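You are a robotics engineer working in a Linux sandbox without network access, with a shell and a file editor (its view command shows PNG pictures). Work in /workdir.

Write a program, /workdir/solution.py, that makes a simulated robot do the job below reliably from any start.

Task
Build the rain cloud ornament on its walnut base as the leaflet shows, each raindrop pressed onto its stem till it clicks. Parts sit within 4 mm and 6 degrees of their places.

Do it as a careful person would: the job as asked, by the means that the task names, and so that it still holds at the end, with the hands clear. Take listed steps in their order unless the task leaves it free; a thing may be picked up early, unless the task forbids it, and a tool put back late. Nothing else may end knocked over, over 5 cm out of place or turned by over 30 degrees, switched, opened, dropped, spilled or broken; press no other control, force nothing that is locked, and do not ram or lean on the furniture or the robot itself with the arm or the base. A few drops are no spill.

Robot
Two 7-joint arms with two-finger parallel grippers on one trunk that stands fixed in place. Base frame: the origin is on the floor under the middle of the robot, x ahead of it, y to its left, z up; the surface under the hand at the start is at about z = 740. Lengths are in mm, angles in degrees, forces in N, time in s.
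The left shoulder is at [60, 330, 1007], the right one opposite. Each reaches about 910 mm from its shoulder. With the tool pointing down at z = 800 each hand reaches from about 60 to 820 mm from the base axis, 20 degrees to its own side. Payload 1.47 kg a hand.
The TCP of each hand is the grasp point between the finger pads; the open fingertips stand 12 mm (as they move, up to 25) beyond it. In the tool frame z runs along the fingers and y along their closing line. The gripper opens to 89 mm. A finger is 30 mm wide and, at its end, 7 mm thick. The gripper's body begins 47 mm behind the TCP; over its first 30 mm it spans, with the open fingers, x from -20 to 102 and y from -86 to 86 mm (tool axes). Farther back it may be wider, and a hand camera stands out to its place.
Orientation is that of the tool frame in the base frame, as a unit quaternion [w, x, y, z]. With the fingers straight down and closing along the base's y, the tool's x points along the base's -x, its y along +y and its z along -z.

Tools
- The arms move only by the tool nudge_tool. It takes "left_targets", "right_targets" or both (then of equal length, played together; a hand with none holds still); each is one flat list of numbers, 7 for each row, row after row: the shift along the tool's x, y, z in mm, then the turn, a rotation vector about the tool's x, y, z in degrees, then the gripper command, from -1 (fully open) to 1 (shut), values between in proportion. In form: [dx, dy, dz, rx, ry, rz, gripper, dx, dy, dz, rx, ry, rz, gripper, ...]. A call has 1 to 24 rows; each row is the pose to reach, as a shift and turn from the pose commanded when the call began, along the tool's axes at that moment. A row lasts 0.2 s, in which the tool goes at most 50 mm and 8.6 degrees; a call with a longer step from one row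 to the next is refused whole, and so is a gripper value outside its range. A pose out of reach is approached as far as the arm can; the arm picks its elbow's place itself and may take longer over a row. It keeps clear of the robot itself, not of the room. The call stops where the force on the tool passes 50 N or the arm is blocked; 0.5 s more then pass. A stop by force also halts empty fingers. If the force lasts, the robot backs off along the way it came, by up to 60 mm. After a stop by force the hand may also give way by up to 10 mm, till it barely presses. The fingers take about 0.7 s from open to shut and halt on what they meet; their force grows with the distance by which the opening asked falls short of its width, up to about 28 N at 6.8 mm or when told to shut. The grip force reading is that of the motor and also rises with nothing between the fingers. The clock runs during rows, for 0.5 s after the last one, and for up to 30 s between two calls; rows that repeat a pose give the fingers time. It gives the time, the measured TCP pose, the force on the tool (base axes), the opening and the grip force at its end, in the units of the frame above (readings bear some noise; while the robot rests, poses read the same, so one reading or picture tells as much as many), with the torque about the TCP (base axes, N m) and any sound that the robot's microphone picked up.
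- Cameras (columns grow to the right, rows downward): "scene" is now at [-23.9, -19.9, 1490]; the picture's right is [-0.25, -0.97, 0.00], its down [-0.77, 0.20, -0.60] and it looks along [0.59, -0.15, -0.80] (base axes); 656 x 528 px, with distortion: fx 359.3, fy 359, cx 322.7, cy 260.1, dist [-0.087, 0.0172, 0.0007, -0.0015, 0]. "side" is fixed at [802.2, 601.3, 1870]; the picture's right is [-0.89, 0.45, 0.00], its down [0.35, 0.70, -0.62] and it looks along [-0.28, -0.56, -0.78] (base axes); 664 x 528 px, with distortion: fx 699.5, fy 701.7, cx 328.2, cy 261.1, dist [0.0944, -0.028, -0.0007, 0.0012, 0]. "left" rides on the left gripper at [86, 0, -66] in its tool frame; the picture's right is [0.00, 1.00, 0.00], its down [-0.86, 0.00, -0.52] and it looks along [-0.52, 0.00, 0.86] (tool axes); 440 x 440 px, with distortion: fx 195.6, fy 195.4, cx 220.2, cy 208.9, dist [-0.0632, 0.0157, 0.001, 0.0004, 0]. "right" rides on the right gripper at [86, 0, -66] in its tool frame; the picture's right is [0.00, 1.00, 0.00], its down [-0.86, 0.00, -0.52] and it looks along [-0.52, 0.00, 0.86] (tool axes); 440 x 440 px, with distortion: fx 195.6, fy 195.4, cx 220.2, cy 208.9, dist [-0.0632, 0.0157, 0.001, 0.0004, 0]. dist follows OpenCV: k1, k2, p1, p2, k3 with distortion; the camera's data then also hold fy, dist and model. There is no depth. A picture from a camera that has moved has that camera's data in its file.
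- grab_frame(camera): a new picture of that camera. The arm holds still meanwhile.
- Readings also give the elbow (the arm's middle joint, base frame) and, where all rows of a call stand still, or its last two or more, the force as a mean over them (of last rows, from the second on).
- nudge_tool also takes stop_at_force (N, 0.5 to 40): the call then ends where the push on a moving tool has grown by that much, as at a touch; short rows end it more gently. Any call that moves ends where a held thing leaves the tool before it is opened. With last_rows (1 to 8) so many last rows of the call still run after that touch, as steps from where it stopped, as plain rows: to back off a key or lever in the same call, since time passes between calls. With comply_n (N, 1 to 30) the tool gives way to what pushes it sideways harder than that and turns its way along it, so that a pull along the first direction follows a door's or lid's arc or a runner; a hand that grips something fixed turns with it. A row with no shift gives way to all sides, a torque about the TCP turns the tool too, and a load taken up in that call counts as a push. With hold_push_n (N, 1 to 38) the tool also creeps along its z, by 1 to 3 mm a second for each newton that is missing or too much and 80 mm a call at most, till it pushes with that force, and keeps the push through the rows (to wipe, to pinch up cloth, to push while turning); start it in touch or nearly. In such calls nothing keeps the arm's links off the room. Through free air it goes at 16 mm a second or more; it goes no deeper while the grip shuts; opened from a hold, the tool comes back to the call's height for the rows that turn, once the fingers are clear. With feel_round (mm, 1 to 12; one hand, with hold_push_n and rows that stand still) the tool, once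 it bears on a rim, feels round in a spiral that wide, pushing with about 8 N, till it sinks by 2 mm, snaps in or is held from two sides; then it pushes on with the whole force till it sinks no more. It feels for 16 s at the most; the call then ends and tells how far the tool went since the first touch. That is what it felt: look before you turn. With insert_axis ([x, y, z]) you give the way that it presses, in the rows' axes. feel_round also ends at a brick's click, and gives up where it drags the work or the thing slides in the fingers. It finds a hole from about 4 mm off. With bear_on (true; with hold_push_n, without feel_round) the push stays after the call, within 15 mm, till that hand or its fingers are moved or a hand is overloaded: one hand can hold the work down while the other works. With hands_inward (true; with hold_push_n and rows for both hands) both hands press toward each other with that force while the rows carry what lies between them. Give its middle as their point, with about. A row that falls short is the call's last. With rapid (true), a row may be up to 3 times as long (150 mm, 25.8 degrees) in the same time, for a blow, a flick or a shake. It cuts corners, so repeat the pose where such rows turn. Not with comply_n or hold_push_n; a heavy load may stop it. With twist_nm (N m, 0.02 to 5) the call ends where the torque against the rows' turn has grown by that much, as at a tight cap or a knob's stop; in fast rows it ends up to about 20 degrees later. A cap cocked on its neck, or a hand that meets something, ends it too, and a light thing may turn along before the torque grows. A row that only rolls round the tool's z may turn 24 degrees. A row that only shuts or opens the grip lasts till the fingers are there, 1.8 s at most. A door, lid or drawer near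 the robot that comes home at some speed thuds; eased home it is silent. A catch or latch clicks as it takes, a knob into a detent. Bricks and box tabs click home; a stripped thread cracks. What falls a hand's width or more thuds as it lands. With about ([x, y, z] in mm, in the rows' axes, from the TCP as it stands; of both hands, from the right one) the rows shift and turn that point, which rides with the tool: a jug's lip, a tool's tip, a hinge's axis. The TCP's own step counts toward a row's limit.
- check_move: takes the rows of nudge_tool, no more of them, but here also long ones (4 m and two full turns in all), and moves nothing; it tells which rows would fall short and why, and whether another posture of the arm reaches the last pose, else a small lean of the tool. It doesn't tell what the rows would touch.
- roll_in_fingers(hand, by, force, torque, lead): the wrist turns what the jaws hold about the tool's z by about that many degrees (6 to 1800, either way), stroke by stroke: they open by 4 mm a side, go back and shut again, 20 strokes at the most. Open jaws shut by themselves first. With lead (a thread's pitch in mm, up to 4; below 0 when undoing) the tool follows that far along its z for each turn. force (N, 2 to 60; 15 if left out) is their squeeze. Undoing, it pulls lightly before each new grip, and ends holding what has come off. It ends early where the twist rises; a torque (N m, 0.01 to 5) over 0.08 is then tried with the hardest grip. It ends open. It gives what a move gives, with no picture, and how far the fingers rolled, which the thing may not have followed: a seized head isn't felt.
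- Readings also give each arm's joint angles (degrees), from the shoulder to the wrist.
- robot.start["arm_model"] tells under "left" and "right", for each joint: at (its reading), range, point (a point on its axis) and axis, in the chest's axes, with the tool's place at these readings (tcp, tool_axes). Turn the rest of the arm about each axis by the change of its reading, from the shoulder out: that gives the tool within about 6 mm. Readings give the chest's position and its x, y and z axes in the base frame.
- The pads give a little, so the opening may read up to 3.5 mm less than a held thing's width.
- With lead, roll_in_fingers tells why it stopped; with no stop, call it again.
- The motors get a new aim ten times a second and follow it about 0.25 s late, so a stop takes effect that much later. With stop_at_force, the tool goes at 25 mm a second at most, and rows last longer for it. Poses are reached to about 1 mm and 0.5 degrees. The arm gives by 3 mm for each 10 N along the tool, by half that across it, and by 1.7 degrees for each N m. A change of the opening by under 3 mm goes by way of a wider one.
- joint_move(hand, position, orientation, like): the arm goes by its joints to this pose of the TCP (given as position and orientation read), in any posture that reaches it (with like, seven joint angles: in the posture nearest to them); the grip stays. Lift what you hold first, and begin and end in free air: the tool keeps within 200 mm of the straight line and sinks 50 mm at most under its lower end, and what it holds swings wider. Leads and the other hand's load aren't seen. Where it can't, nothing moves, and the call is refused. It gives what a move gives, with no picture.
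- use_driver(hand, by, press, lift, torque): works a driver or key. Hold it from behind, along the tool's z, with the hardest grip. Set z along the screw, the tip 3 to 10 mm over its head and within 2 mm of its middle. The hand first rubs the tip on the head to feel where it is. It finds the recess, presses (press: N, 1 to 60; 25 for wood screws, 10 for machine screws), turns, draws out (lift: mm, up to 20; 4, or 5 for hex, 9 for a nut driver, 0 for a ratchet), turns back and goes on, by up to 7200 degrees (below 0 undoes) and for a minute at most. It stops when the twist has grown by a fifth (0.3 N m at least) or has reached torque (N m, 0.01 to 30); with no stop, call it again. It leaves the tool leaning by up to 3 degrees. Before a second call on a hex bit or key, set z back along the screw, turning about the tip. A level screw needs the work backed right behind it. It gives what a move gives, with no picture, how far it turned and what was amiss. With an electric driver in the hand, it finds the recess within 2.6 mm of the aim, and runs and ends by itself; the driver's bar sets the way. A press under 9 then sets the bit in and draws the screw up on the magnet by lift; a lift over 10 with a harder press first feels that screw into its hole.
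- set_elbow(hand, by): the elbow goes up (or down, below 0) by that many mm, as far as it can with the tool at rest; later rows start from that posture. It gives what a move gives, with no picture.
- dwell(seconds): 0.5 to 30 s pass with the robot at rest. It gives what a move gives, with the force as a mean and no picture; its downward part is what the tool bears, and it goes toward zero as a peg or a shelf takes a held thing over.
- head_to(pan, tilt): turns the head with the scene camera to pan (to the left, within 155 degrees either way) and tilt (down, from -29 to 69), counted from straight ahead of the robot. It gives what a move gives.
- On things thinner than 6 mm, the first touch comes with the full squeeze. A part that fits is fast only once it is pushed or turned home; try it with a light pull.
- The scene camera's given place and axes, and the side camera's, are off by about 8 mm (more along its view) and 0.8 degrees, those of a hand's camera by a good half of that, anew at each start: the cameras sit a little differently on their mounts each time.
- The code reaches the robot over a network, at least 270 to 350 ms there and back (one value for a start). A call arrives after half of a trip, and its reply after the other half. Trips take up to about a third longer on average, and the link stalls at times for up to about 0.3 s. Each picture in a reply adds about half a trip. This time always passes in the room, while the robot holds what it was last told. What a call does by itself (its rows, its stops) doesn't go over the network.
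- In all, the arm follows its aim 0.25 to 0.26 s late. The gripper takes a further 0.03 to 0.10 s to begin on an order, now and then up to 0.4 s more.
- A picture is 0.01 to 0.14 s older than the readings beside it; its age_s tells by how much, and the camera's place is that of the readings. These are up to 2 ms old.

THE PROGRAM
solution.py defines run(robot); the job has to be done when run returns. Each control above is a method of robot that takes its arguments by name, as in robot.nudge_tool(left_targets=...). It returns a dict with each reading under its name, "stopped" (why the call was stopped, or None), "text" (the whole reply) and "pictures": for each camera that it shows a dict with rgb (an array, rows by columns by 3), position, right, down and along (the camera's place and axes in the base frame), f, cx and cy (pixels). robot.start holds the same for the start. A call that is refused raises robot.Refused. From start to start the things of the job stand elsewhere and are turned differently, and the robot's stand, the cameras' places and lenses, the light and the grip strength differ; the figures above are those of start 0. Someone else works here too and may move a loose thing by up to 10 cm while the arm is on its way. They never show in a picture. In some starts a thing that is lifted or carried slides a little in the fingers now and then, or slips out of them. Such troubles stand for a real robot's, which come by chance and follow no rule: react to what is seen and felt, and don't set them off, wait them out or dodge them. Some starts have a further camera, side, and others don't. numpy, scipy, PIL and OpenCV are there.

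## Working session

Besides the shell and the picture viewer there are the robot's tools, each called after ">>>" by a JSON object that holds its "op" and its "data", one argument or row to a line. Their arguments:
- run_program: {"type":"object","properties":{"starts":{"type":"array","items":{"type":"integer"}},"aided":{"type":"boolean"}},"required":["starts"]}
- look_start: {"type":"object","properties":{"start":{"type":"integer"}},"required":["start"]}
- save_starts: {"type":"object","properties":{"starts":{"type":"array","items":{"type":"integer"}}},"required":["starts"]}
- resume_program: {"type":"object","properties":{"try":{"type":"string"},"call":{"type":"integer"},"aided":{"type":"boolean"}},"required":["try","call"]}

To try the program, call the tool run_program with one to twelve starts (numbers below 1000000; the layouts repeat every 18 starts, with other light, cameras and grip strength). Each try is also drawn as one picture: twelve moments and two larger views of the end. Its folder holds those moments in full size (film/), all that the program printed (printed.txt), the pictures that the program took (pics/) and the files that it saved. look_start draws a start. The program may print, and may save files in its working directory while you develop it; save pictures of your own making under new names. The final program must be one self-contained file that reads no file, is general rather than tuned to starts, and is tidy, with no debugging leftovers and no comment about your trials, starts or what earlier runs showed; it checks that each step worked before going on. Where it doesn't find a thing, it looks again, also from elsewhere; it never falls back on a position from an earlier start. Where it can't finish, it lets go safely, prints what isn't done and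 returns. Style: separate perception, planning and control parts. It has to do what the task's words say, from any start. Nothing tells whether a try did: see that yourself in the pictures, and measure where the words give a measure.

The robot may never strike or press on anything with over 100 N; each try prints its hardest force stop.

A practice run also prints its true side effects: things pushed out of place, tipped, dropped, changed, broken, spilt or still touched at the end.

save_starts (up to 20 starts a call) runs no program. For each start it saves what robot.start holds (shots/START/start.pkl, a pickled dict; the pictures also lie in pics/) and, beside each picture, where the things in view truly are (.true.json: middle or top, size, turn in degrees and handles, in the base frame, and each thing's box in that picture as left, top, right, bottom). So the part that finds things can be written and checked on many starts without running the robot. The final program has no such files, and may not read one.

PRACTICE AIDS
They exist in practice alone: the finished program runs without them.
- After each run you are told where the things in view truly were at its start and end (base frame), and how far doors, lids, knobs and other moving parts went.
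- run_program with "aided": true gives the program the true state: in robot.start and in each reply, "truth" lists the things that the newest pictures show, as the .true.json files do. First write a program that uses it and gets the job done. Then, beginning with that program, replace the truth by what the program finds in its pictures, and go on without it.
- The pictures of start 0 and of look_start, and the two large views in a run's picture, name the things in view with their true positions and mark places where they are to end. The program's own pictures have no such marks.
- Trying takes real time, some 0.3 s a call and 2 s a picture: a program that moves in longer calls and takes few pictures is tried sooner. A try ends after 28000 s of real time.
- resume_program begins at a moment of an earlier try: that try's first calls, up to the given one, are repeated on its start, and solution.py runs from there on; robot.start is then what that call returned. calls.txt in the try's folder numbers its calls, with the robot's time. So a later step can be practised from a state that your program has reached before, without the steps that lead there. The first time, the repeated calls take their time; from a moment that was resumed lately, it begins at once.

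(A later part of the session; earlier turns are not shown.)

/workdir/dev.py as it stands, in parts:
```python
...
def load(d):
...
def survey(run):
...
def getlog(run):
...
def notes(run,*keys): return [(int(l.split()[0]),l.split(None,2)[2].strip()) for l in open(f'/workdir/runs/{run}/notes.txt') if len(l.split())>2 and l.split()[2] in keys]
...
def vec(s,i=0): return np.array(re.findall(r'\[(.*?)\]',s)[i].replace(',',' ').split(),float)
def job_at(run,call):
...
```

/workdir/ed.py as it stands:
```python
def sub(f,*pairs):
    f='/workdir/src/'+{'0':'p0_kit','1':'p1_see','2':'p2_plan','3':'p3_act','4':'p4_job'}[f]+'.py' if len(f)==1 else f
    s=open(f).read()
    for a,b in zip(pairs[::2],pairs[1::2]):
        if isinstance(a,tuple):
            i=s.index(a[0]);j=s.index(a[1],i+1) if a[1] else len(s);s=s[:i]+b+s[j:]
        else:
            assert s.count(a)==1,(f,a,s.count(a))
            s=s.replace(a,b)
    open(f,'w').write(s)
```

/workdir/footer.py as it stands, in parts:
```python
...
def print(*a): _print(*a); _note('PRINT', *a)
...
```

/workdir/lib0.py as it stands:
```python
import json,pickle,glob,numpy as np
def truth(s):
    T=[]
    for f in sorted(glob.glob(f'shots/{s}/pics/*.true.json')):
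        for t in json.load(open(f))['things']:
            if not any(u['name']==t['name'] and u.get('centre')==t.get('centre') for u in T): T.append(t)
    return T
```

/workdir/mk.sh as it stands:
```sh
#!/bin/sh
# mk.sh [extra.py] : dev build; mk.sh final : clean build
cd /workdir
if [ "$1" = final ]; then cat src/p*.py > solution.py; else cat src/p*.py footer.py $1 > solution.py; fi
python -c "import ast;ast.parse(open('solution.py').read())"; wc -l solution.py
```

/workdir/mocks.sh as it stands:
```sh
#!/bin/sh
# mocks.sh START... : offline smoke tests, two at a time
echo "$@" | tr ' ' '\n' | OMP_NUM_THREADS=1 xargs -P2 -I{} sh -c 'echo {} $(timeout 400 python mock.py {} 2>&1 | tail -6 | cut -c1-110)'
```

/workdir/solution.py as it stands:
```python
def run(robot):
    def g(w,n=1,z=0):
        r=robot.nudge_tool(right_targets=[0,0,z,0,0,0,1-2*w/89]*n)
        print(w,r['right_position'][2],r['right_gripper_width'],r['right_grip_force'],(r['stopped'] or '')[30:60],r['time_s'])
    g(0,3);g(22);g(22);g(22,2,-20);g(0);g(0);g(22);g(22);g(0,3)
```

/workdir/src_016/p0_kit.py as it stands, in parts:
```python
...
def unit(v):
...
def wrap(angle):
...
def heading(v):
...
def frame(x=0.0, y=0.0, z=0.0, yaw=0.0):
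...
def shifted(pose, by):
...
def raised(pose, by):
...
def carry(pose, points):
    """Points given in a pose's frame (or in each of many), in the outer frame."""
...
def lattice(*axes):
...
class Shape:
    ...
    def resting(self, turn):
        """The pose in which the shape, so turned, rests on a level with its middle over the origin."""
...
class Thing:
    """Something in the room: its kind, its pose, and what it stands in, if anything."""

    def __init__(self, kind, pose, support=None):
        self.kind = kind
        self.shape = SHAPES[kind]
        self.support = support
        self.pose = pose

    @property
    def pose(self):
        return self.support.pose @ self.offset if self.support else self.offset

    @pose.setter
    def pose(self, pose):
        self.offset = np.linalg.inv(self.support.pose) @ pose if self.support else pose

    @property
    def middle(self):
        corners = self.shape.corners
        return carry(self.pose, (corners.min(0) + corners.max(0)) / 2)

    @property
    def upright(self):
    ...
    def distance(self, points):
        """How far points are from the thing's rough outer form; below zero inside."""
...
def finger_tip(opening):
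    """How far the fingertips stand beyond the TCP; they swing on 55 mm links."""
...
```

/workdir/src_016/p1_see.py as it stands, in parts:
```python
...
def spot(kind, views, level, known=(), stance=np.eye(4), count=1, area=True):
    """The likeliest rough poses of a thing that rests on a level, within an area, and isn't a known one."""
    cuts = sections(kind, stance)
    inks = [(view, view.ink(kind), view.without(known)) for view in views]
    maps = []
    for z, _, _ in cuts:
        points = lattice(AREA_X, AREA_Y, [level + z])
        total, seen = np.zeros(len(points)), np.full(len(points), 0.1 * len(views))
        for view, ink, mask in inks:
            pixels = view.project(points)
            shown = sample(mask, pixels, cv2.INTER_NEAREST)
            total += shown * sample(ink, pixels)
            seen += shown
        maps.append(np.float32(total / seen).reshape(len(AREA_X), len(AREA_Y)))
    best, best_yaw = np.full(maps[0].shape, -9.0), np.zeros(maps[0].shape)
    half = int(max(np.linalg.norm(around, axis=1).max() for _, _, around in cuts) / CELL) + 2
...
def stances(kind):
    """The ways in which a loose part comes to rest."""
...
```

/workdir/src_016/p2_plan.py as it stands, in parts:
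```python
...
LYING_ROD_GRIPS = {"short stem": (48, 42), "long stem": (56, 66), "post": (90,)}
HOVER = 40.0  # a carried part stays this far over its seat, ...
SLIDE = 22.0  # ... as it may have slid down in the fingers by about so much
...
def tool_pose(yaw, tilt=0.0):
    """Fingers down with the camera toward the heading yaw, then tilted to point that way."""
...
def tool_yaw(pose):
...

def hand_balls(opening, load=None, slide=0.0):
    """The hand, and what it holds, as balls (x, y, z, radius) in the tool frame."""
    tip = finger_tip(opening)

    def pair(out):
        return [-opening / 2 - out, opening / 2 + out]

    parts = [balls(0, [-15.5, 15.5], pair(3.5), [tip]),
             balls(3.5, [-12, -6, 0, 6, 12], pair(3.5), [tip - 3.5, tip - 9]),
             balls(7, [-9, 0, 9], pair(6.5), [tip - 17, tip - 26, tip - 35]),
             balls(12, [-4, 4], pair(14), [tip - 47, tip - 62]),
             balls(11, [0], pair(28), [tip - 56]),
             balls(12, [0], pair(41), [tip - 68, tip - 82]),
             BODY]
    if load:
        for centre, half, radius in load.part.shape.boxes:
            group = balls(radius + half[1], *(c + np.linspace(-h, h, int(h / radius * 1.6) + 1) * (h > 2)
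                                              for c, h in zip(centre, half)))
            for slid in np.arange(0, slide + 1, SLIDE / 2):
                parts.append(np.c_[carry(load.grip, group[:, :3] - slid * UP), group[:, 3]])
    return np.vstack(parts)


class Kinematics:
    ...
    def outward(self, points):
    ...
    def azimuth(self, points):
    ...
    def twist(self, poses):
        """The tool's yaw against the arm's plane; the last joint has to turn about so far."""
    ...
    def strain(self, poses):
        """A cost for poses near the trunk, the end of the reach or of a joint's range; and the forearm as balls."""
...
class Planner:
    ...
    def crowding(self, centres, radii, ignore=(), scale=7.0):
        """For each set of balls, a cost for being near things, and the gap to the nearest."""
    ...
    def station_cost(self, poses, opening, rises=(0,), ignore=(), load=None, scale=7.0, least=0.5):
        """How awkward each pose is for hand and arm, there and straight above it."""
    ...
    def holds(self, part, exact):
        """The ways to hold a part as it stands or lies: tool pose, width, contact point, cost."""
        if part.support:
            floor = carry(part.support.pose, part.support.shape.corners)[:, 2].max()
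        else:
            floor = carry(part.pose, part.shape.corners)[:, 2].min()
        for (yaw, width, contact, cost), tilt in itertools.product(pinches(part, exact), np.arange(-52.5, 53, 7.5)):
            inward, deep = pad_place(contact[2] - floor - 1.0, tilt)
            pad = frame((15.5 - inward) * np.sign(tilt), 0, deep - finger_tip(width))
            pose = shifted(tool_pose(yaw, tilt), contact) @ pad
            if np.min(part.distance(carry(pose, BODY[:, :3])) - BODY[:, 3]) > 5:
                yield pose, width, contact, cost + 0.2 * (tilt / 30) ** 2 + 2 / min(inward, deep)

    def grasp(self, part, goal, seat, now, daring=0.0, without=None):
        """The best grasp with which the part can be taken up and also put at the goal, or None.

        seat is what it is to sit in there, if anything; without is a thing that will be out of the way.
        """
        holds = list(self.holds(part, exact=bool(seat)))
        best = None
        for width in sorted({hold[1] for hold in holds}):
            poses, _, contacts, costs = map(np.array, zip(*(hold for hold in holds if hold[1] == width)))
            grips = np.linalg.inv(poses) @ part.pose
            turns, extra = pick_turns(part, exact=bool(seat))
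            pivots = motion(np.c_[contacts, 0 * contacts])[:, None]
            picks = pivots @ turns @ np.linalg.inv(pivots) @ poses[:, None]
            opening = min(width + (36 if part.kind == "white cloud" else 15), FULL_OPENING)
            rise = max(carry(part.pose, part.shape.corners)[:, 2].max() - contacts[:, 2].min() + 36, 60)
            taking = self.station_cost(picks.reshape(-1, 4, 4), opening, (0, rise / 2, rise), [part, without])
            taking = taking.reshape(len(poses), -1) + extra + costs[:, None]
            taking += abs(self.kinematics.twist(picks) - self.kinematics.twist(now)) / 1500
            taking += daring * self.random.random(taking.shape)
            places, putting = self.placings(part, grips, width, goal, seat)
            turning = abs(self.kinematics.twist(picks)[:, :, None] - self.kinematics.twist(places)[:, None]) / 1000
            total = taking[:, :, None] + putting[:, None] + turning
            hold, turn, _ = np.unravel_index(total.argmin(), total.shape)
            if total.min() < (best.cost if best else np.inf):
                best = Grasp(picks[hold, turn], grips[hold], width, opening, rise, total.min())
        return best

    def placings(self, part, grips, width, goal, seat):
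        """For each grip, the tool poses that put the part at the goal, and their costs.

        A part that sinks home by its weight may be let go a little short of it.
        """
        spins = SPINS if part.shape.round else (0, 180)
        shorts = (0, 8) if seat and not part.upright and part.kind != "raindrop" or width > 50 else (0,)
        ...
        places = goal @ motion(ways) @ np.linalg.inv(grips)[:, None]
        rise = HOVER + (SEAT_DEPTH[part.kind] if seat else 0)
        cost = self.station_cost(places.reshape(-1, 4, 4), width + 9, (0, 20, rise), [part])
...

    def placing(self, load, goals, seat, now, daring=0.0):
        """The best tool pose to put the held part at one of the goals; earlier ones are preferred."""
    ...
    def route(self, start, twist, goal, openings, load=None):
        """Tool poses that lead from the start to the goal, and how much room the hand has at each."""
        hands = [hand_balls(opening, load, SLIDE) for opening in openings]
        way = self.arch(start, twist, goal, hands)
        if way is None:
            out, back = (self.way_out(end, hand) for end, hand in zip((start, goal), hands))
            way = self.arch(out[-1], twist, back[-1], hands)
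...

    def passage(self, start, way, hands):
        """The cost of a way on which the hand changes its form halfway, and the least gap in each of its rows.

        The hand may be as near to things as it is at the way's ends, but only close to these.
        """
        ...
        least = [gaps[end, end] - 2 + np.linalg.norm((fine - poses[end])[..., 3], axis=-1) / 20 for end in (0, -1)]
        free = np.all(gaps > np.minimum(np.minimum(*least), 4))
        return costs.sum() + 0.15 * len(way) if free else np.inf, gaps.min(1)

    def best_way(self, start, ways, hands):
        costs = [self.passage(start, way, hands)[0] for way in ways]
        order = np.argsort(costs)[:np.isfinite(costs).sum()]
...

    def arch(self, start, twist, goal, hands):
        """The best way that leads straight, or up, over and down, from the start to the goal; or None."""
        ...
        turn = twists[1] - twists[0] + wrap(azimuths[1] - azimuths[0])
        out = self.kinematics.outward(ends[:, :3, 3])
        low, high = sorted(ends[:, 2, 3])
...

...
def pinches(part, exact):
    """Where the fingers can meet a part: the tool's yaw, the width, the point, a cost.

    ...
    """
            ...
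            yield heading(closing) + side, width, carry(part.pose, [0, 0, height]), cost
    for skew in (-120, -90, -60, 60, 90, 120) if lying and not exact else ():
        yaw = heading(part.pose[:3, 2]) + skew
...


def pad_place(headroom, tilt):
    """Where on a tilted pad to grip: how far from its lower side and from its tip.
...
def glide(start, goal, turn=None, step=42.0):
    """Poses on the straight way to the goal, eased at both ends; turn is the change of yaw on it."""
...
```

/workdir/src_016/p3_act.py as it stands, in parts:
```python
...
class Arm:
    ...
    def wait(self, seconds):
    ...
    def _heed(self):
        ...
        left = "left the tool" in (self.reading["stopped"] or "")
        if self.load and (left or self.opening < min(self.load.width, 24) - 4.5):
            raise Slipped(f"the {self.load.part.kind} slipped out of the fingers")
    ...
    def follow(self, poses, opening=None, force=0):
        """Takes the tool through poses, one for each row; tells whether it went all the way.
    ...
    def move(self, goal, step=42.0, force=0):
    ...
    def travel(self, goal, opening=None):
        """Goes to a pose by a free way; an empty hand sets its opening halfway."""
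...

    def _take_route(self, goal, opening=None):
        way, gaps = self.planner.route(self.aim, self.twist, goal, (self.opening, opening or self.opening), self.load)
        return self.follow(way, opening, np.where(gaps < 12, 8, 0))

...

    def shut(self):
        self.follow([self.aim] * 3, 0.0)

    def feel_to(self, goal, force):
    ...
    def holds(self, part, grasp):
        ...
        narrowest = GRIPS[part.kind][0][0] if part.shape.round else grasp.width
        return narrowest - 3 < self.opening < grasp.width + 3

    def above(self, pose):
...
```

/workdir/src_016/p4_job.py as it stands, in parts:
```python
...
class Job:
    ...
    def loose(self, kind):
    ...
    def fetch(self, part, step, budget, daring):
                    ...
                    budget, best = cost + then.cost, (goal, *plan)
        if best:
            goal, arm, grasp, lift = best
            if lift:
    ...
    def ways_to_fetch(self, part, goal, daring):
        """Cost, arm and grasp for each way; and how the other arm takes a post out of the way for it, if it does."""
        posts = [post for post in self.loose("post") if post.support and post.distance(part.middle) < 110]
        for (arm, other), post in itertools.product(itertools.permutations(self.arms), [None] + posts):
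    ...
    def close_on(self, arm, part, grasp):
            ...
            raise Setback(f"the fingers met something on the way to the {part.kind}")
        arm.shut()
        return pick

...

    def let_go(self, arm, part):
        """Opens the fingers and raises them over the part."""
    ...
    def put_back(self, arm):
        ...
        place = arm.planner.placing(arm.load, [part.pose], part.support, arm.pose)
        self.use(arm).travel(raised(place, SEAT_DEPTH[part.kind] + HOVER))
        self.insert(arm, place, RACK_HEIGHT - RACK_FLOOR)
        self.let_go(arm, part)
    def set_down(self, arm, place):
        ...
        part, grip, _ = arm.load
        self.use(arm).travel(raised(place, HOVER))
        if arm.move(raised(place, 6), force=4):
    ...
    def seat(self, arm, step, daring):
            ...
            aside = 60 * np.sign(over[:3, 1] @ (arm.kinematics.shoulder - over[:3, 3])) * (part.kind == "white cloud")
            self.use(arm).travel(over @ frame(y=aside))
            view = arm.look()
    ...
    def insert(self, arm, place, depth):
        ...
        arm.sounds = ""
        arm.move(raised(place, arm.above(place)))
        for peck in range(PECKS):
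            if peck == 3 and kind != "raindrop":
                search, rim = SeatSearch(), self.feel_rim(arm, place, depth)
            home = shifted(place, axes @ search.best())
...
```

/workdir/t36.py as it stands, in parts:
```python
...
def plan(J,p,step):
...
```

>>> {"op": "resume_program", "data": {
  "try": "016_start64",
  "call": 127,
  "aided": true
}}

```text
start 64: the program ran to its end; ended at 334 s after 9 calls; force stops 0; side effects: rc drop5 is still touched; picture: runs/024_start64/film.png
truly, at the start (base frame, mm): walnut base middle [417.0, -348.0, 753.0], turned -86.0 degrees; brass post middle [692.0, 60.0, 832.0], turned -90.0 degrees; brass post middle [692.0, -60.0, 832.0], turned -90.0 degrees; short stem middle [648.0, 40.0, 775.0], turned -90.0 degrees; long stem middle [692.0, 20.0, 795.0], turned -90.0 degrees; short stem middle [648.0, 0.0, 775.0], turned -90.0 degrees; long stem middle [692.0, -20.0, 795.0], turned -90.0 degrees; short stem middle [648.0, -40.0, 775.0], turned -90.0 degrees; white cloud middle [675.0, -339.0, 793.0], turned -89.0 degrees; small gray cloud middle [590.0, -460.0, 779.0], turned -90.0 degrees; sun middle [590.0, -550.0, 790.0], turned -90.0 degrees; raindrop middle [548.0, -125.0, 758.0], turned -175.0 degrees; raindrop middle [763.0, -176.0, 758.0], turned 64.0 degrees; raindrop middle [729.0, 87.0, 758.0], turned -38.0 degrees; raindrop middle [778.0, -36.0, 758.0], turned -52.0 degrees; raindrop middle [548.0, 18.0, 758.0], turned 106.0 degrees
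truly, at the end (base frame, mm): walnut base middle [417.0, -348.0, 753.0], turned -86.0 degrees; brass post middle [692.0, 60.0, 832.0], turned -90.0 degrees; brass post middle [692.0, -60.0, 832.0], turned -90.0 degrees; short stem middle [412.0, -276.0, 778.0], turned 167.0 degrees; long stem middle [415.0, -312.0, 798.0], turned -56.0 degrees; short stem middle [417.0, -348.0, 778.0], turned 139.0 degrees; long stem middle [420.0, -384.0, 798.0], turned 139.0 degrees; short stem middle [423.0, -420.0, 778.0], turned 154.0 degrees; white cloud middle [675.0, -339.0, 793.0], turned -89.0 degrees; small gray cloud middle [590.0, -460.0, 779.0], turned -90.0 degrees; sun middle [590.0, -550.0, 790.0], turned -90.0 degrees; raindrop middle [548.0, -125.0, 758.0], turned -175.0 degrees; raindrop middle [763.0, -176.0, 758.0], turned 64.0 degrees; raindrop middle [729.0, 87.0, 758.0], turned -38.0 degrees; raindrop middle [778.0, -36.0, 758.0], turned -52.0 degrees; raindrop middle [550.0, 19.0, 758.0], turned 111.0 degrees
0 768.4 23.6 23.9  323.0
22 768.4 23.6 5.9  324.6
22 768.4 23.6 5.0  325.6
22 788.1 23.6 4.7  326.9
0 787.9 23.6 22.1  328.2
0 787.9 23.6 22.0  329.2
22 787.9 22.5 0.1  330.7
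22 787.9 22.5 0.0  331.7
0 792.8 7.3 24.0  333.4
```

```bash
cd /workdir
cat > e2.py <<'EOF'
from ed import sub
sub('1','np.full(len(points), 0.1 * len(views))','np.full(len(points), 0.1 * max(len(views), 1))')
sub('2',('HOVER = 40.0','SPINS = '),'''SLIDE = dict.fromkeys(GRIPS, 22.0) | {"raindrop": 0.0}  # how far a part may have slid down in the fingers
HOVER = {kind: slide + 18 for kind, slide in SLIDE.items()}  # how far it stays over its seat when carried
LIGHT_HOLD = {"raindrop": 22.0}  # the opening to ask for; squeezed hard, a raindrop that slips shoots away
TILTS = np.arange(-67.5, 68, 7.5)
''',
'def hand_balls(opening, load=None, slide=0.0):','def hand_balls(opening, load=None, sliding=False):',
'for slid in np.arange(0, slide + 1, SLIDE / 2):','for slid in np.arange(0, sliding * SLIDE[load.part.kind] + 1, 11):',
'hands = [hand_balls(opening, load, SLIDE) for opening in openings]','hands = [hand_balls(opening, load, sliding=True) for opening in openings]',
('        for (yaw, width, contact, cost), tilt in','    def grasp('),'''        postures = np.vstack([lattice(TILTS, [0]), lattice(TILTS[abs(TILTS) < 16], [] if exact else [-7, 7])])
        for (yaw, width, contact, cost), (tilt, aside) in itertools.product(pinches(part, exact), postures):
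            inward, deep = pad_place(contact[2] - floor - 1.0, tilt)
            pad = frame((15.5 - inward) * np.sign(tilt), 0, deep - finger_tip(width))
            pose = frame(*contact, yaw) @ frame(aside) @ tool_pose(0, tilt) @ pad
            if np.min(part.distance(carry(pose, BODY[:, :3])) - BODY[:, 3]) > 5:
                yield pose, width, contact, cost + 0.2 * (tilt / 30) ** 2 + 2 / min(inward, deep) + abs(aside) / 7

''',
"            places, putting = self.placings(part, grips, width, goal, seat)\n",'''            kept = np.argsort(taking.min(1))[:80]
            picks, grips, taking = picks[kept], grips[kept], taking[kept]
            places, putting = self.placings(part, grips, width, goal, seat)
''',
'rise = HOVER + (SEAT','rise = HOVER[part.kind] + (SEAT',
('    def arch(self','        out = self.kinematics.outward(ends'),'''    def turn(self, start, twist, goal):
        """The change of yaw between two poses that the last joint, now at that twist, can follow."""
        ends = np.array([start, goal])
        twists = self.kinematics.twist(ends)
        azimuths = self.kinematics.azimuth(carry(ends, [0, 0, -250]))
        return twists[1] - twist - wrap(twists[0] - twist) + wrap(azimuths[1] - azimuths[0])

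    def skim(self, start, twist, goal, load):
        """A way that takes a load round things rather than over them, and ends low beside the goal; or None."""
        low = raised(goal, self.room.table + 85 - goal[2, 3])
        stops = np.array([shifted(low, gap * frame(yaw=yaw)[:3, 0]) for gap in (60, 85, 110) for yaw in SPINS])
        cost = self.station_cost(stops, load.width, (0, 40, 80), load=load, scale=12.0, least=15.0)
        cost += (np.linalg.norm((stops - start)[..., 3], axis=1) + 2 * np.linalg.norm((stops - low)[..., 3], axis=1)) / 150
        stop = stops[cost.argmin()]
        turn, line = self.turn(start, twist, stop), (stop - start)[:3, 3]
        ways = [glide(start, stop, turn)]
        for aside, share in lattice([-200, -130, -60, 0, 60, 130, 200], [0, 0.5, 1]):
            bend = frame(yaw=share * turn) @ start
            bend[:3, 3] = start[:3, 3] + line / 2 + aside * unit(np.cross(line, UP))
            ways.append(np.vstack([glide(start, bend, share * turn), glide(bend, stop, (1 - share) * turn)]))
        hands = [hand_balls(load.width, load)] * 2
        return self.best_way(start, ways, hands, berth=12) if np.isfinite(cost.min()) else None

    def arch(self, start, twist, goal, hands):
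        """The best way that leads straight, or up, over and down, from the start to the goal; or None."""
        ends, turn = np.array([start, goal]), self.turn(start, twist, goal)
''',
'def passage(self, start, way, hands):','def passage(self, start, way, hands, berth=4):',
'The hand may be as near to things as it is at the way\'s ends, but only close to these.','The hand has to give things a berth, except close to an end of the way at which it is nearer to them.',
'np.minimum(np.minimum(*least), 4))','np.minimum(np.minimum(*least), berth))',
'''    def best_way(self, start, ways, hands):
        costs = [self.passage(start, way, hands)[0] for way in ways]''','''    def best_way(self, start, ways, hands, berth=4):
        costs = [self.passage(start, way, hands, berth)[0] for way in ways]''',
('    for skew in (-120','def pad_place'),'''    belly = carry(part.pose, part.shape.boxes[0][0])
    for skew in SPINS if lying and not exact else ():
        yaw = heading(part.pose[:3, 2]) + skew
        closing = tool_pose(yaw)[:3, 1]
        span = (carry(part.pose, part.shape.corners) - belly) @ closing
        if np.ptp(span) < 75:
            cost = 1.5 + 2 * abs(closing @ part.pose[:3, 2])
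            yield yaw, 3 * round(np.ptp(span) / 3), belly + closing * (span.min() + span.max()) / 2, cost


''')
sub('3','''        if self.load and (left or self.opening < min(self.load.width, 24) - 4.5):''','''        if self.load and (left or self.empty or self.opening < min(self.load.width, 24) - 4.5):''',
'''    @property
    def pose(self):''','''    @property
    def empty(self):
        """Whether nothing keeps the fingers from the opening that was asked for."""
        return self.opening < (1 - self.grip_command) / 2 * FULL_OPENING + 0.55

    @property
    def pose(self):''',
'''    def _take_route(self''','''    def skim(self, goal):
        """Carries the load toward a far pose low over the table, if there is such a way."""
        if np.linalg.norm((goal - self.aim)[:2, 3]) > 120:
            way = self.planner.skim(self.aim, self.twist, goal, self.load)
            if way is not None:
                self.follow(way)

    def _take_route(self''',
'''    def shut(self):
        self.follow([self.aim] * 3, 0.0)
''','''    def shut(self, opening=0.0):
        self.follow([self.aim] * 3, opening)
        if opening:
            self.wait(1.0)
''',
'return narrowest - 3 < self.opening < grasp.width + 3','return not self.empty and narrowest - 3 < self.opening < grasp.width + 3')
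sub('4','''        arm.shut()
        return pick''','''        arm.shut(LIGHT_HOLD.get(part.kind, 0.0))
        return pick''',
'raised(place, SEAT_DEPTH[part.kind] + HOVER))','raised(place, SEAT_DEPTH[part.kind] + HOVER[part.kind]))',
'''        self.use(arm).travel(raised(place, HOVER))''','''        self.bring(arm, raised(place, 40))''',
'SEAT_DEPTH[part.kind] + HOVER)\n','SEAT_DEPTH[part.kind] + HOVER[part.kind])\n',
'self.use(arm).travel(over @ frame(y=aside))','self.bring(arm, over @ frame(y=aside))',
'''    def let_go(self''','''    def bring(self, arm, pose):
        """Carries the held part; a raindrop is kept low, as it would bounce far from higher up."""
        if self.use(arm).load.part.kind == "raindrop":
            arm.skim(pose)
        arm.travel(pose)

    def let_go(self''',
'''        arm.move(raised(place, arm.above(place)))
        for peck''','''        arm.move(raised(place, arm.above(place)))
        if kind in LIGHT_HOLD:
            arm.shut()
        for peck''',
'post.distance(part.middle) < 110','post.distance(part.middle) < 260',
('        best = None\n        for yaw in () if part.support','        if best:\n'),'''        yaws = () if part.support else range(0, 360, 360 if part.shape.round and part.upright else 45)
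        goals = [place @ frame(yaw=yaw) @ part.shape.resting(part.pose) for yaw in yaws]
        sequels = [(self.builder.planner.grasp(Thing(part.kind, goal), *self.goal(step), self.builder.pose), goal)
                   for goal in goals]
        sequels = [(then.cost, goal) for then, goal in sequels if then and then.cost < budget]
        best = None
        for later, goal in sorted(sequels, key=lambda sequel: sequel[0])[:3]:
            for cost, *plan in self.ways_to_fetch(part, goal, daring):
                if cost + later < budget:
                    budget, best = cost + later, (goal, *plan)
''')
EOF
python e2.py && python --version && python t43.py && ./mk.sh && ./mocks.sh 5 11
```

```text
Python 3.13.15
016_start59 [869.7   39.8  758.62]
left reach 0
right reach 0
016_start61 [ 536.3  -365.8   749.67]
left reach 201
   24 -85/57 -10 [('holder', 3), ('gray cloud', 7), ('base', 14)]
   24 -85/50 -10 [('holder', 3), ('gray cloud', 7), ('base', 18)]
   24 -85/64 -10 [('holder', 2), ('gray cloud', 6), ('base', 9)]
right reach 3311
   24 95/0 0 [('holder', 5), ('gray cloud', 11), ('base', 25)]
   24 95/3 -5 [('holder', 5), ('gray cloud', 11), ('base', 25)]
   24 95/7 0 [('holder', 5), ('gray cloud', 10), ('base', 24)]
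2091 solution.py
5 raindrop at +0 mm: the fingers missed the raindrop raindrop at +0 mm: the fingers missed the raindrop raindrop at +0 mm: the fingers missed the raindrop Giving up: raindrop at +0 mm failed 8 times Not done: raindrop at +0 mm; raindrop at -72 mm; raindrop at +72 mm; raindrop at -36 mm; raindrop at +36 mm; p t 473.39999999999003 cpu 69
11 raindrop at +0 mm: the fingers missed the raindrop raindrop at +0 mm: the fingers missed the raindrop raindrop at +0 mm: the fingers missed the raindrop Giving up: raindrop at +0 mm failed 8 times Not done: raindrop at +0 mm; raindrop at -72 mm; raindrop at +72 mm; raindrop at -36 mm; raindrop at +36 mm; p t 486.3999999999893 cpu 70
```

```bash
cd /workdir && sed -i 's/                if w<1:/                if w<1 or abs(w-22)<.01 and w0>w:/' mock.py && ./mocks.sh 5 11; cat > t44.py <<'EOF'
from t36 import *
for run,c in(('016_start59',234),('016_start61',273)):
    J=job_at(run,c);f=[l for x,l in notes(run,'FOUND') if x==c][0];m,ax=vec(f),vec(f,1)
    st=stances('raindrop')[int(ax[2]<.9)];p=Thing('raindrop',frame(0,0,J.room.table,heading(ax))@st);p.pose=shifted(p.pose,(m-p.middle)*[1,1,0]);J.room.things.append(p)
    t=time.time();print(run,plan(J,p,('raindrop',36)),time.time()-t)
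    if c==234:
        A=J.arms[0];print(A.kinematics.length,A.kinematics.shoulder)
        for tilt in(45,52.5,60,67.5,75):
            P=np.array([frame(*p.pose[:2,3],750)@tool_pose(y,tilt)@frame(10,0,-17) for y in range(-60,21,10)]);s,fa=A.kinematics.strain(P)
            print(tilt,s.round(1),A.planner.crowding(fa,np.full(4,58.),J.room.of('post'))[1].round(),A.planner.crowding(carry(P,hand_balls(39)[:,:3]),hand_balls(39)[:,3],J.room.of('post','raindrop'))[1].round())
EOF
python t44.py
```

```text
5 The ornament is built. t 502.39999999998946 cpu 41
11 The ornament is built. t 547.7999999999943 cpu 52
016_start59 NONE 3.9244799613952637
648.8152089980451 [  60.07  330.02 1007.  ]
45 [inf inf 3.5 1.3 1.  1.2 3.2 inf inf] [-53. -36. -24. -13.  -2.  10.  25.  39.  54.] [-11. -12. -14. -26. -36. -38. -35. -39. -35.]
52.5 [inf 3.8 0.8 0.7 0.8 0.7 0.8 3.2 inf] [-49. -37. -27. -10.   2.  11.  24.  45.  54.] [ -9. -10. -11. -22. -34. -43. -41. -45. -46.]
60 [inf 1.2 0.8 0.9 0.9 0.9 0.8 1.1 inf] [-49. -38. -19.  -2.  -4.   3.  29.  48.  54.] [ -7.  -8.  -9. -20. -32. -43. -49. -47. -55.]
67.5 [inf 0.9 1.  1.  1.  1.  1.  0.9 inf] [-58. -40. -14. -27. -39. -35.   9.  40.  38.] [ -5.  -6. -10. -17. -30. -42. -52. -53. -55.]
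75 [inf 1.1 1.4 inf 2.  inf 1.4 1.  inf] [-64. -47. -17. -53. -55. -71.  -4.  32.  18.] [-19. -19. -26. -19. -29. -41. -52. -59. -56.]
016_start61 right 5.1 95/-15 lean 0 gap 5 | 26 rows gap 24 tight 0 0.1s 2.5977625846862793
```

```bash
cd /workdir && cat > t45.py <<'EOF'
from dev import *
for run in sys.argv[1:]:
    st,L,P=getlog(run)
    class Rb: start=st;Refused=KeyError
    J=Job(Rb);R=J.room;R.__dict__.update(survey(run)[0].__dict__);J.base=R.of('base')[0];B=J.builder;PL=B.planner;out=[]
    for step in STEPS[:10]:
        if step[0]!='raindrop': p=J.loose(step[0])[0]
        else:
            o=[(p,PL.grasp(p,*J.goal(step),B.rest_pose)) for p in J.loose(step[0])];p,g=min(o,key=lambda o:o[1].cost if o[1] else 99)
            if g and g.cost<3:
                R.things.remove(p);ld=Load(p,g.grip,24);s=raised(g.pick,g.rise);goal,sup=J.goal(step);over=raised(PL.placing(ld,[goal],sup,s),27);t=time.time()
                w=PL.skim(s,B.kinematics.twist(s),over,ld) if np.linalg.norm((s-over)[:2,3])>120 else s[None];dt=time.time()-t;e=s if w is None else w[-1]
                w2,gp=PL.route(e,B.kinematics.twist(e),over,(24,24),ld);ln=lambda w:int(np.linalg.norm(np.diff(w[:,:2,3],axis=0),axis=1).sum())
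                out.append(('NONE' if w is None else f'{len(w)}r {ln(w)}')+f'>{len(w2)}r {ln(w2)} h{w2[:,2,3].max()-767:.0f}'+'!'*int((gp<12).sum()));R.things.append(p)
        p.put(*J.goal(step));J.built[step]=p
    print(int(run.split('start')[1])%18,' | '.join(out),f'{dt:.1f}s',flush=True)
EOF
(OMP_NUM_THREADS=1 python t45.py 015_start21 015_start27 015_start28 015_start29 015_start30 015_start32 015_start41 015_start43 > /tmp/a.txt 2>&1 &
OMP_NUM_THREADS=1 python t45.py 014_start19  014_start26 014_start31 014_start33 014_start34 014_start35 016_start54 016_start56 > /tmp/b.txt 2>&1; wait); cat /tmp/a.txt /tmp/b.txt
```

```text
3 10r 298>11r 110 h155 | 12r 395>10r 60 h155 | 10r 273>10r 59 h155 | 9r 119>11r 93 h195 | 12r 334>10r 85 h162 0.3s
9 4r 98>11r 109 h156 | 5r 136>10r 60 h156 | 6r 110>11r 109 h157 | 13r 294>10r 84 h161 | 8r 188>10r 110 h163 0.3s
10 8r 260>11r 110 h155 | 5r 124>10r 60 h155 | NONE>18r 416 h157 | NONE>22r 454 h234!! 0.4s
11 10r 270>11r 85 h155 | 7r 215>10r 60 h155 | 5r 76>10r 60 h156 | 8r 215>10r 85 h161 0.3s
12 5r 110>10r 118 h155 | 8r 262>10r 60 h155 | 8r 213>10r 59 h155 | 12r 278>10r 85 h160 | 1r 0>20r 85 h195 0.0s
14 6r 161>11r 110 h155 | 4r 85>10r 60 h155 | 10r 285>10r 60 h155 | 14r 244>10r 110 h162 | 14r 353>9r 86 h162 0.4s
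5 5r 35>11r 85 h155 | 5r 118>10r 60 h157 | 4r 84>10r 60 h155 0.3s
7 6r 170>11r 109 h155 | 6r 155>10r 60 h155 | 8r 163>10r 60 h155 | 19r 223>10r 85 h162 0.4s
1 6r 130>11r 110 h156 | 1r 0>14r 114 h156 | 14r 340>10r 60 h157 | 12r 398>11r 85 h197 | NONE>22r 304 h197 0.6s
8 8r 226>11r 110 h155 | 1r 0>15r 118 h155 | 12r 336>10r 60 h155 | 14r 427>10r 110 h164 0.4s
13 7r 202>11r 110 h155 | 14r 466>10r 60 h155 | 10r 239>10r 60 h157 | 16r 435>10r 110 h162 0.8s
15 7r 204>11r 110 h156 | 4r 104>10r 60 h156 | 10r 292>10r 60 h156 | 8r 170>10r 87 h196 | 8r 119>10r 109 h163 0.3s
16 6r 182>11r 109 h156 | 5r 121>11r 109 h156 | 5r 146>10r 60 h156 | 14r 442>10r 84 h161 | 12r 345>10r 109 h161 0.6s
17 7r 216>11r 110 h155 | 5r 113>10r 60 h155 | 14r 451>10r 59 h157 | 3r 53>10r 84 h163 | NONE>25r 344 h408 0.5s
0 4r 53>11r 110 h156 | 12r 366>10r 60 h156 | 10r 238>11r 110 h157 | 2r 19>10r 110 h161 | 12r 365>10r 85 h162 0.5s
2 8r 200>11r 110 h155 | 10r 263>10r 59 h155 | 16r 331>9r 60 h156 | 12r 299>10r 85 h161 | 12r 168>10r 84 h160 0.4s
```

```bash
cd /workdir && cat > e3.py <<'EOF'
from ed import sub
sub('2',('    def skim(self','    def arch(self'),'''    def skim(self, start, twist, goal, load):
        """A way that leads low over the table and round things, and rises only beside the goal; or None."""
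        hands = [hand_balls(load.width, load)] * 2
        low = raised(goal, self.room.table + 85 - goal[2, 3])
        stops = np.array([shifted(low, gap * frame(yaw=yaw)[:3, 0]) for gap in (50, 75, 105) for yaw in SPINS[::2]])
        tails = [np.vstack([glide(stop, up), glide(up, goal)])
                 for stop, up in zip(stops, raised(stops, max(goal[2, 3] - low[2, 3], 0)))]
        cost = self.station_cost(stops, load.width, load=load, least=15.0)
        cost += [0.1 * self.passage(stop, tail, hands, TIGHT)[0] for stop, tail in zip(stops, tails)]
        cost += sum(np.linalg.norm((stops - end)[..., 3], axis=1) / scale for end, scale in ((start, 150), (low, 75)))
        stop, tail = stops[cost.argmin()], tails[cost.argmin()]
        turn, line = self.turn(start, twist, stop), (stop - start)[:3, 3]
        ways = [np.vstack([glide(start, stop, turn), tail])]
        for aside, first in lattice([-200, -130, -60, 0, 60, 130, 200], [0, turn / 2, turn]):
            bend = frame(yaw=first) @ start
            bend[:3, 3] = start[:3, 3] + line / 2 + aside * unit(np.cross(line, UP))
            ways.append(np.vstack([glide(start, bend, first), glide(bend, stop, turn - first), tail]))
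        return self.best_way(start, ways, hands, TIGHT) if np.isfinite(cost.min()) else None

''',
'''        way = self.arch(start, twist, goal, hands)
        if way is None:
''','''        way = None
        if load and load.part.kind == "raindrop" and np.linalg.norm((goal - start)[:2, 3]) > 50:
            way = self.skim(start, twist, goal, load)  # from higher up it would bounce far if it fell
        if way is None:
            way = self.arch(start, twist, goal, hands)
        if way is None:
''',
'TILTS = ','TIGHT = 12.0  # with less room than this the hand goes slowly, feeling its way\nTILTS = ')
sub('3',('    def skim(self','    def _take_route'),'','gaps < 12','gaps < TIGHT')
sub('4',('    def bring(self','    def let_go'),'','self.bring(arm, raised(place, 40))','self.use(arm).travel(raised(place, 40))','self.bring(arm, over @ frame(y=aside))','self.use(arm).travel(over @ frame(y=aside))')
sub('t45.py',("                w=PL.skim","                w2,gp"),"                e=s\n",("out.append(('NONE'","'!'*int"),"dt=time.time()-t;out.append(f'{len(w2)}r {ln(w2)} h{w2[:,2,3].max()-767:.0f}'+")
EOF
python e3.py; (OMP_NUM_THREADS=1 python t45.py 015_start21 015_start27 015_start28 015_start29 015_start30 015_start32 015_start41 015_start43 > /tmp/a.txt 2>&1 &
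OMP_NUM_THREADS=1 python t45.py 014_start19  014_start26 014_start31 014_start33 014_start34 014_start35 016_start54 016_start56 > /tmp/b.txt 2>&1; wait); cat /tmp/a.txt /tmp/b.txt
```

```text
3 17r 460 h85 | 22r 582 h85 | 15r 354 h85 | 15r 216 h125 | 17r 367 h127 0.7s
9 13r 218 h156 | 10r 199 h86 | 12r 150 h157 | 21r 407 h126 | 15r 298 h128 0.6s
10 17r 444 h85 | 10r 188 h85 | 23r 593 h87 | 22r 454 h234!! 1.4s
11 15r 349 h85 | 13r 305 h85 | 10r 138 h86 | 15r 305 h126 0.7s
12 10r 203 h85 | 13r 327 h85 | 13r 272 h85 | 19r 500 h125 | 20r 458 h125 0.9s
14 17r 434 h85 | 9r 152 h85 | 13r 250 h85 | 21r 352 h127 | 21r 437 h127 0.8s
5 11r 124 h155 | 10r 180 h87 | 9r 149 h85 0.5s
7 15r 348 h85 | 11r 216 h85 | 12r 164 h155 | 22r 271 h127 0.7s
1 15r 372 h86 | 14r 114 h156 | 19r 410 h87 | 19r 499 h127 | 22r 304 h197 1.6s
8 15r 382 h85 | 16r 203 h85 | 15r 350 h85 | 21r 534 h129 0.8s
13 15r 371 h85 | 17r 432 h85 | 13r 305 h87 | 23r 542 h127 1.3s
15 17r 459 h86 | 9r 168 h86 | 13r 265 h86 | 15r 264 h126 | 15r 237 h128 0.6s
16 19r 541 h86 | 14r 234 h156 | 10r 207 h86 | 20r 518 h126 | 21r 524 h126 1.0s
17 17r 336 h155 | 9r 174 h85 | 19r 532 h87 | 10r 144 h128 | 25r 344 h408 1.7s
0 13r 173 h156 | 19r 505 h86 | 17r 395 h87 | 10r 137 h126 | 19r 457 h127 0.8s
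2 15r 359 h85 | 13r 175 h85 | 21r 400 h86 | 19r 389 h126 | 18r 260 h125 0.8s
```

```bash
cd /workdir && python - <<'EOF'
from ed import sub
sub('2','''        stops = np.array([shifted(low, gap * frame(yaw=yaw)[:3, 0]) for gap in (50, 75, 105) for yaw in SPINS[::2]])
''','''        stops = np.array([shifted(low, gap * frame(yaw=yaw)[:3, 0])
                          for gap, yaw in lattice([50, 75, 105], tool_yaw(goal) + SPINS[::2])])
''')
EOF
(OMP_NUM_THREADS=1 python t45.py 015_start27 015_start41 015_start43 014_start19 > /tmp/a.txt 2>&1 &
OMP_NUM_THREADS=1 python t45.py  014_start34 014_start35 016_start54 > /tmp/b.txt 2>&1; wait); cat /tmp/a.txt /tmp/b.txt
```

```text
9 13r 218 h156 | 10r 209 h86 | 12r 229 h87 | 20r 380 h126 | 15r 308 h128 0.6s
5 9r 121 h85 | 10r 185 h87 | 9r 160 h85 0.5s
7 15r 348 h85 | 11r 216 h85 | 12r 164 h155 | 22r 271 h127 0.8s
1 15r 372 h86 | 14r 114 h156 | 19r 410 h87 | 19r 499 h127 | 22r 304 h197 1.7s
16 19r 541 h86 | 14r 234 h156 | 10r 207 h86 | 20r 518 h126 | 21r 524 h126 0.9s
17 21r 575 h85 | 9r 170 h85 | 19r 522 h87 | 13r 218 h128 | 25r 344 h408 1.6s
0 9r 179 h86 | 19r 498 h86 | 17r 447 h87 | 10r 145 h126 | 18r 367 h127 0.8s
```

```bash
cd /workdir && python - <<'EOF'
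from ed import sub
sub('2',('        stop, tail = stops[cost.argmin()]','    def arch(self'),'''        for i in np.argsort(cost)[:min(np.isfinite(cost).sum(), 4)]:
            ways = detours(start, stops[i], self.turn(start, twist, stops[i]))
            way = self.best_way(start, [np.vstack([way, tails[i]]) for way in ways], hands, TIGHT)
            if way is not None:
                return way
        return None

''','class SeatSearch:','''def detours(start, goal, turn):
    """The straight way to the goal, and ways that bend to either side and turn early or late."""
    yield glide(start, goal, turn)
    line = (goal - start)[:3, 3]
    for aside, first in lattice([-200, -130, -60, 0, 60, 130, 200], [0, turn / 2, turn]):
        bend = frame(yaw=first) @ start
        bend[:3, 3] = start[:3, 3] + line / 2 + aside * unit(np.cross(line, UP))
        yield np.vstack([glide(start, bend, first), glide(bend, goal, turn - first)])


class SeatSearch:''')
EOF
(OMP_NUM_THREADS=1 python t45.py 015_start27 015_start43 014_start19 > /tmp/a.txt 2>&1 &
OMP_NUM_THREADS=1 python t45.py  014_start34 014_start35 015_start28 > /tmp/b.txt 2>&1; wait); cat /tmp/a.txt /tmp/b.txt; ./mk.sh; ./mocks.sh 3 10; python mock.py 7 6 8 | tail -5
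```

```text
9 17r 412 h86 | 10r 209 h86 | 12r 229 h87 | 20r 380 h126 | 15r 308 h128 0.7s
7 15r 348 h85 | 11r 216 h85 | 10r 186 h85 | 22r 271 h127 0.7s
1 15r 372 h86 | 14r 114 h156 | 19r 410 h87 | 19r 499 h127 | 22r 304 h197 3.5s
16 19r 541 h86 | 14r 234 h156 | 10r 207 h86 | 20r 518 h126 | 21r 524 h126 0.9s
17 21r 575 h85 | 9r 170 h85 | 19r 522 h87 | 13r 218 h128 | 25r 344 h408 3.2s
10 17r 439 h85 | 10r 189 h85 | 23r 590 h87 | 22r 454 h234!! 3.0s
2095 solution.py
3 The ornament is built. t 495.5999999999894 cpu 45
10 The ornament is built. t 553.3999999999949 cpu 55
raindrop at +0 mm: the raindrop slipped out of the fingers
raindrop at -72 mm: the raindrop slipped out of the fingers
The ornament is built.
t 687.8000000000119 cpu 119
```

```bash
cd /workdir && cp -r src src_025
```

```text
(no output)
```

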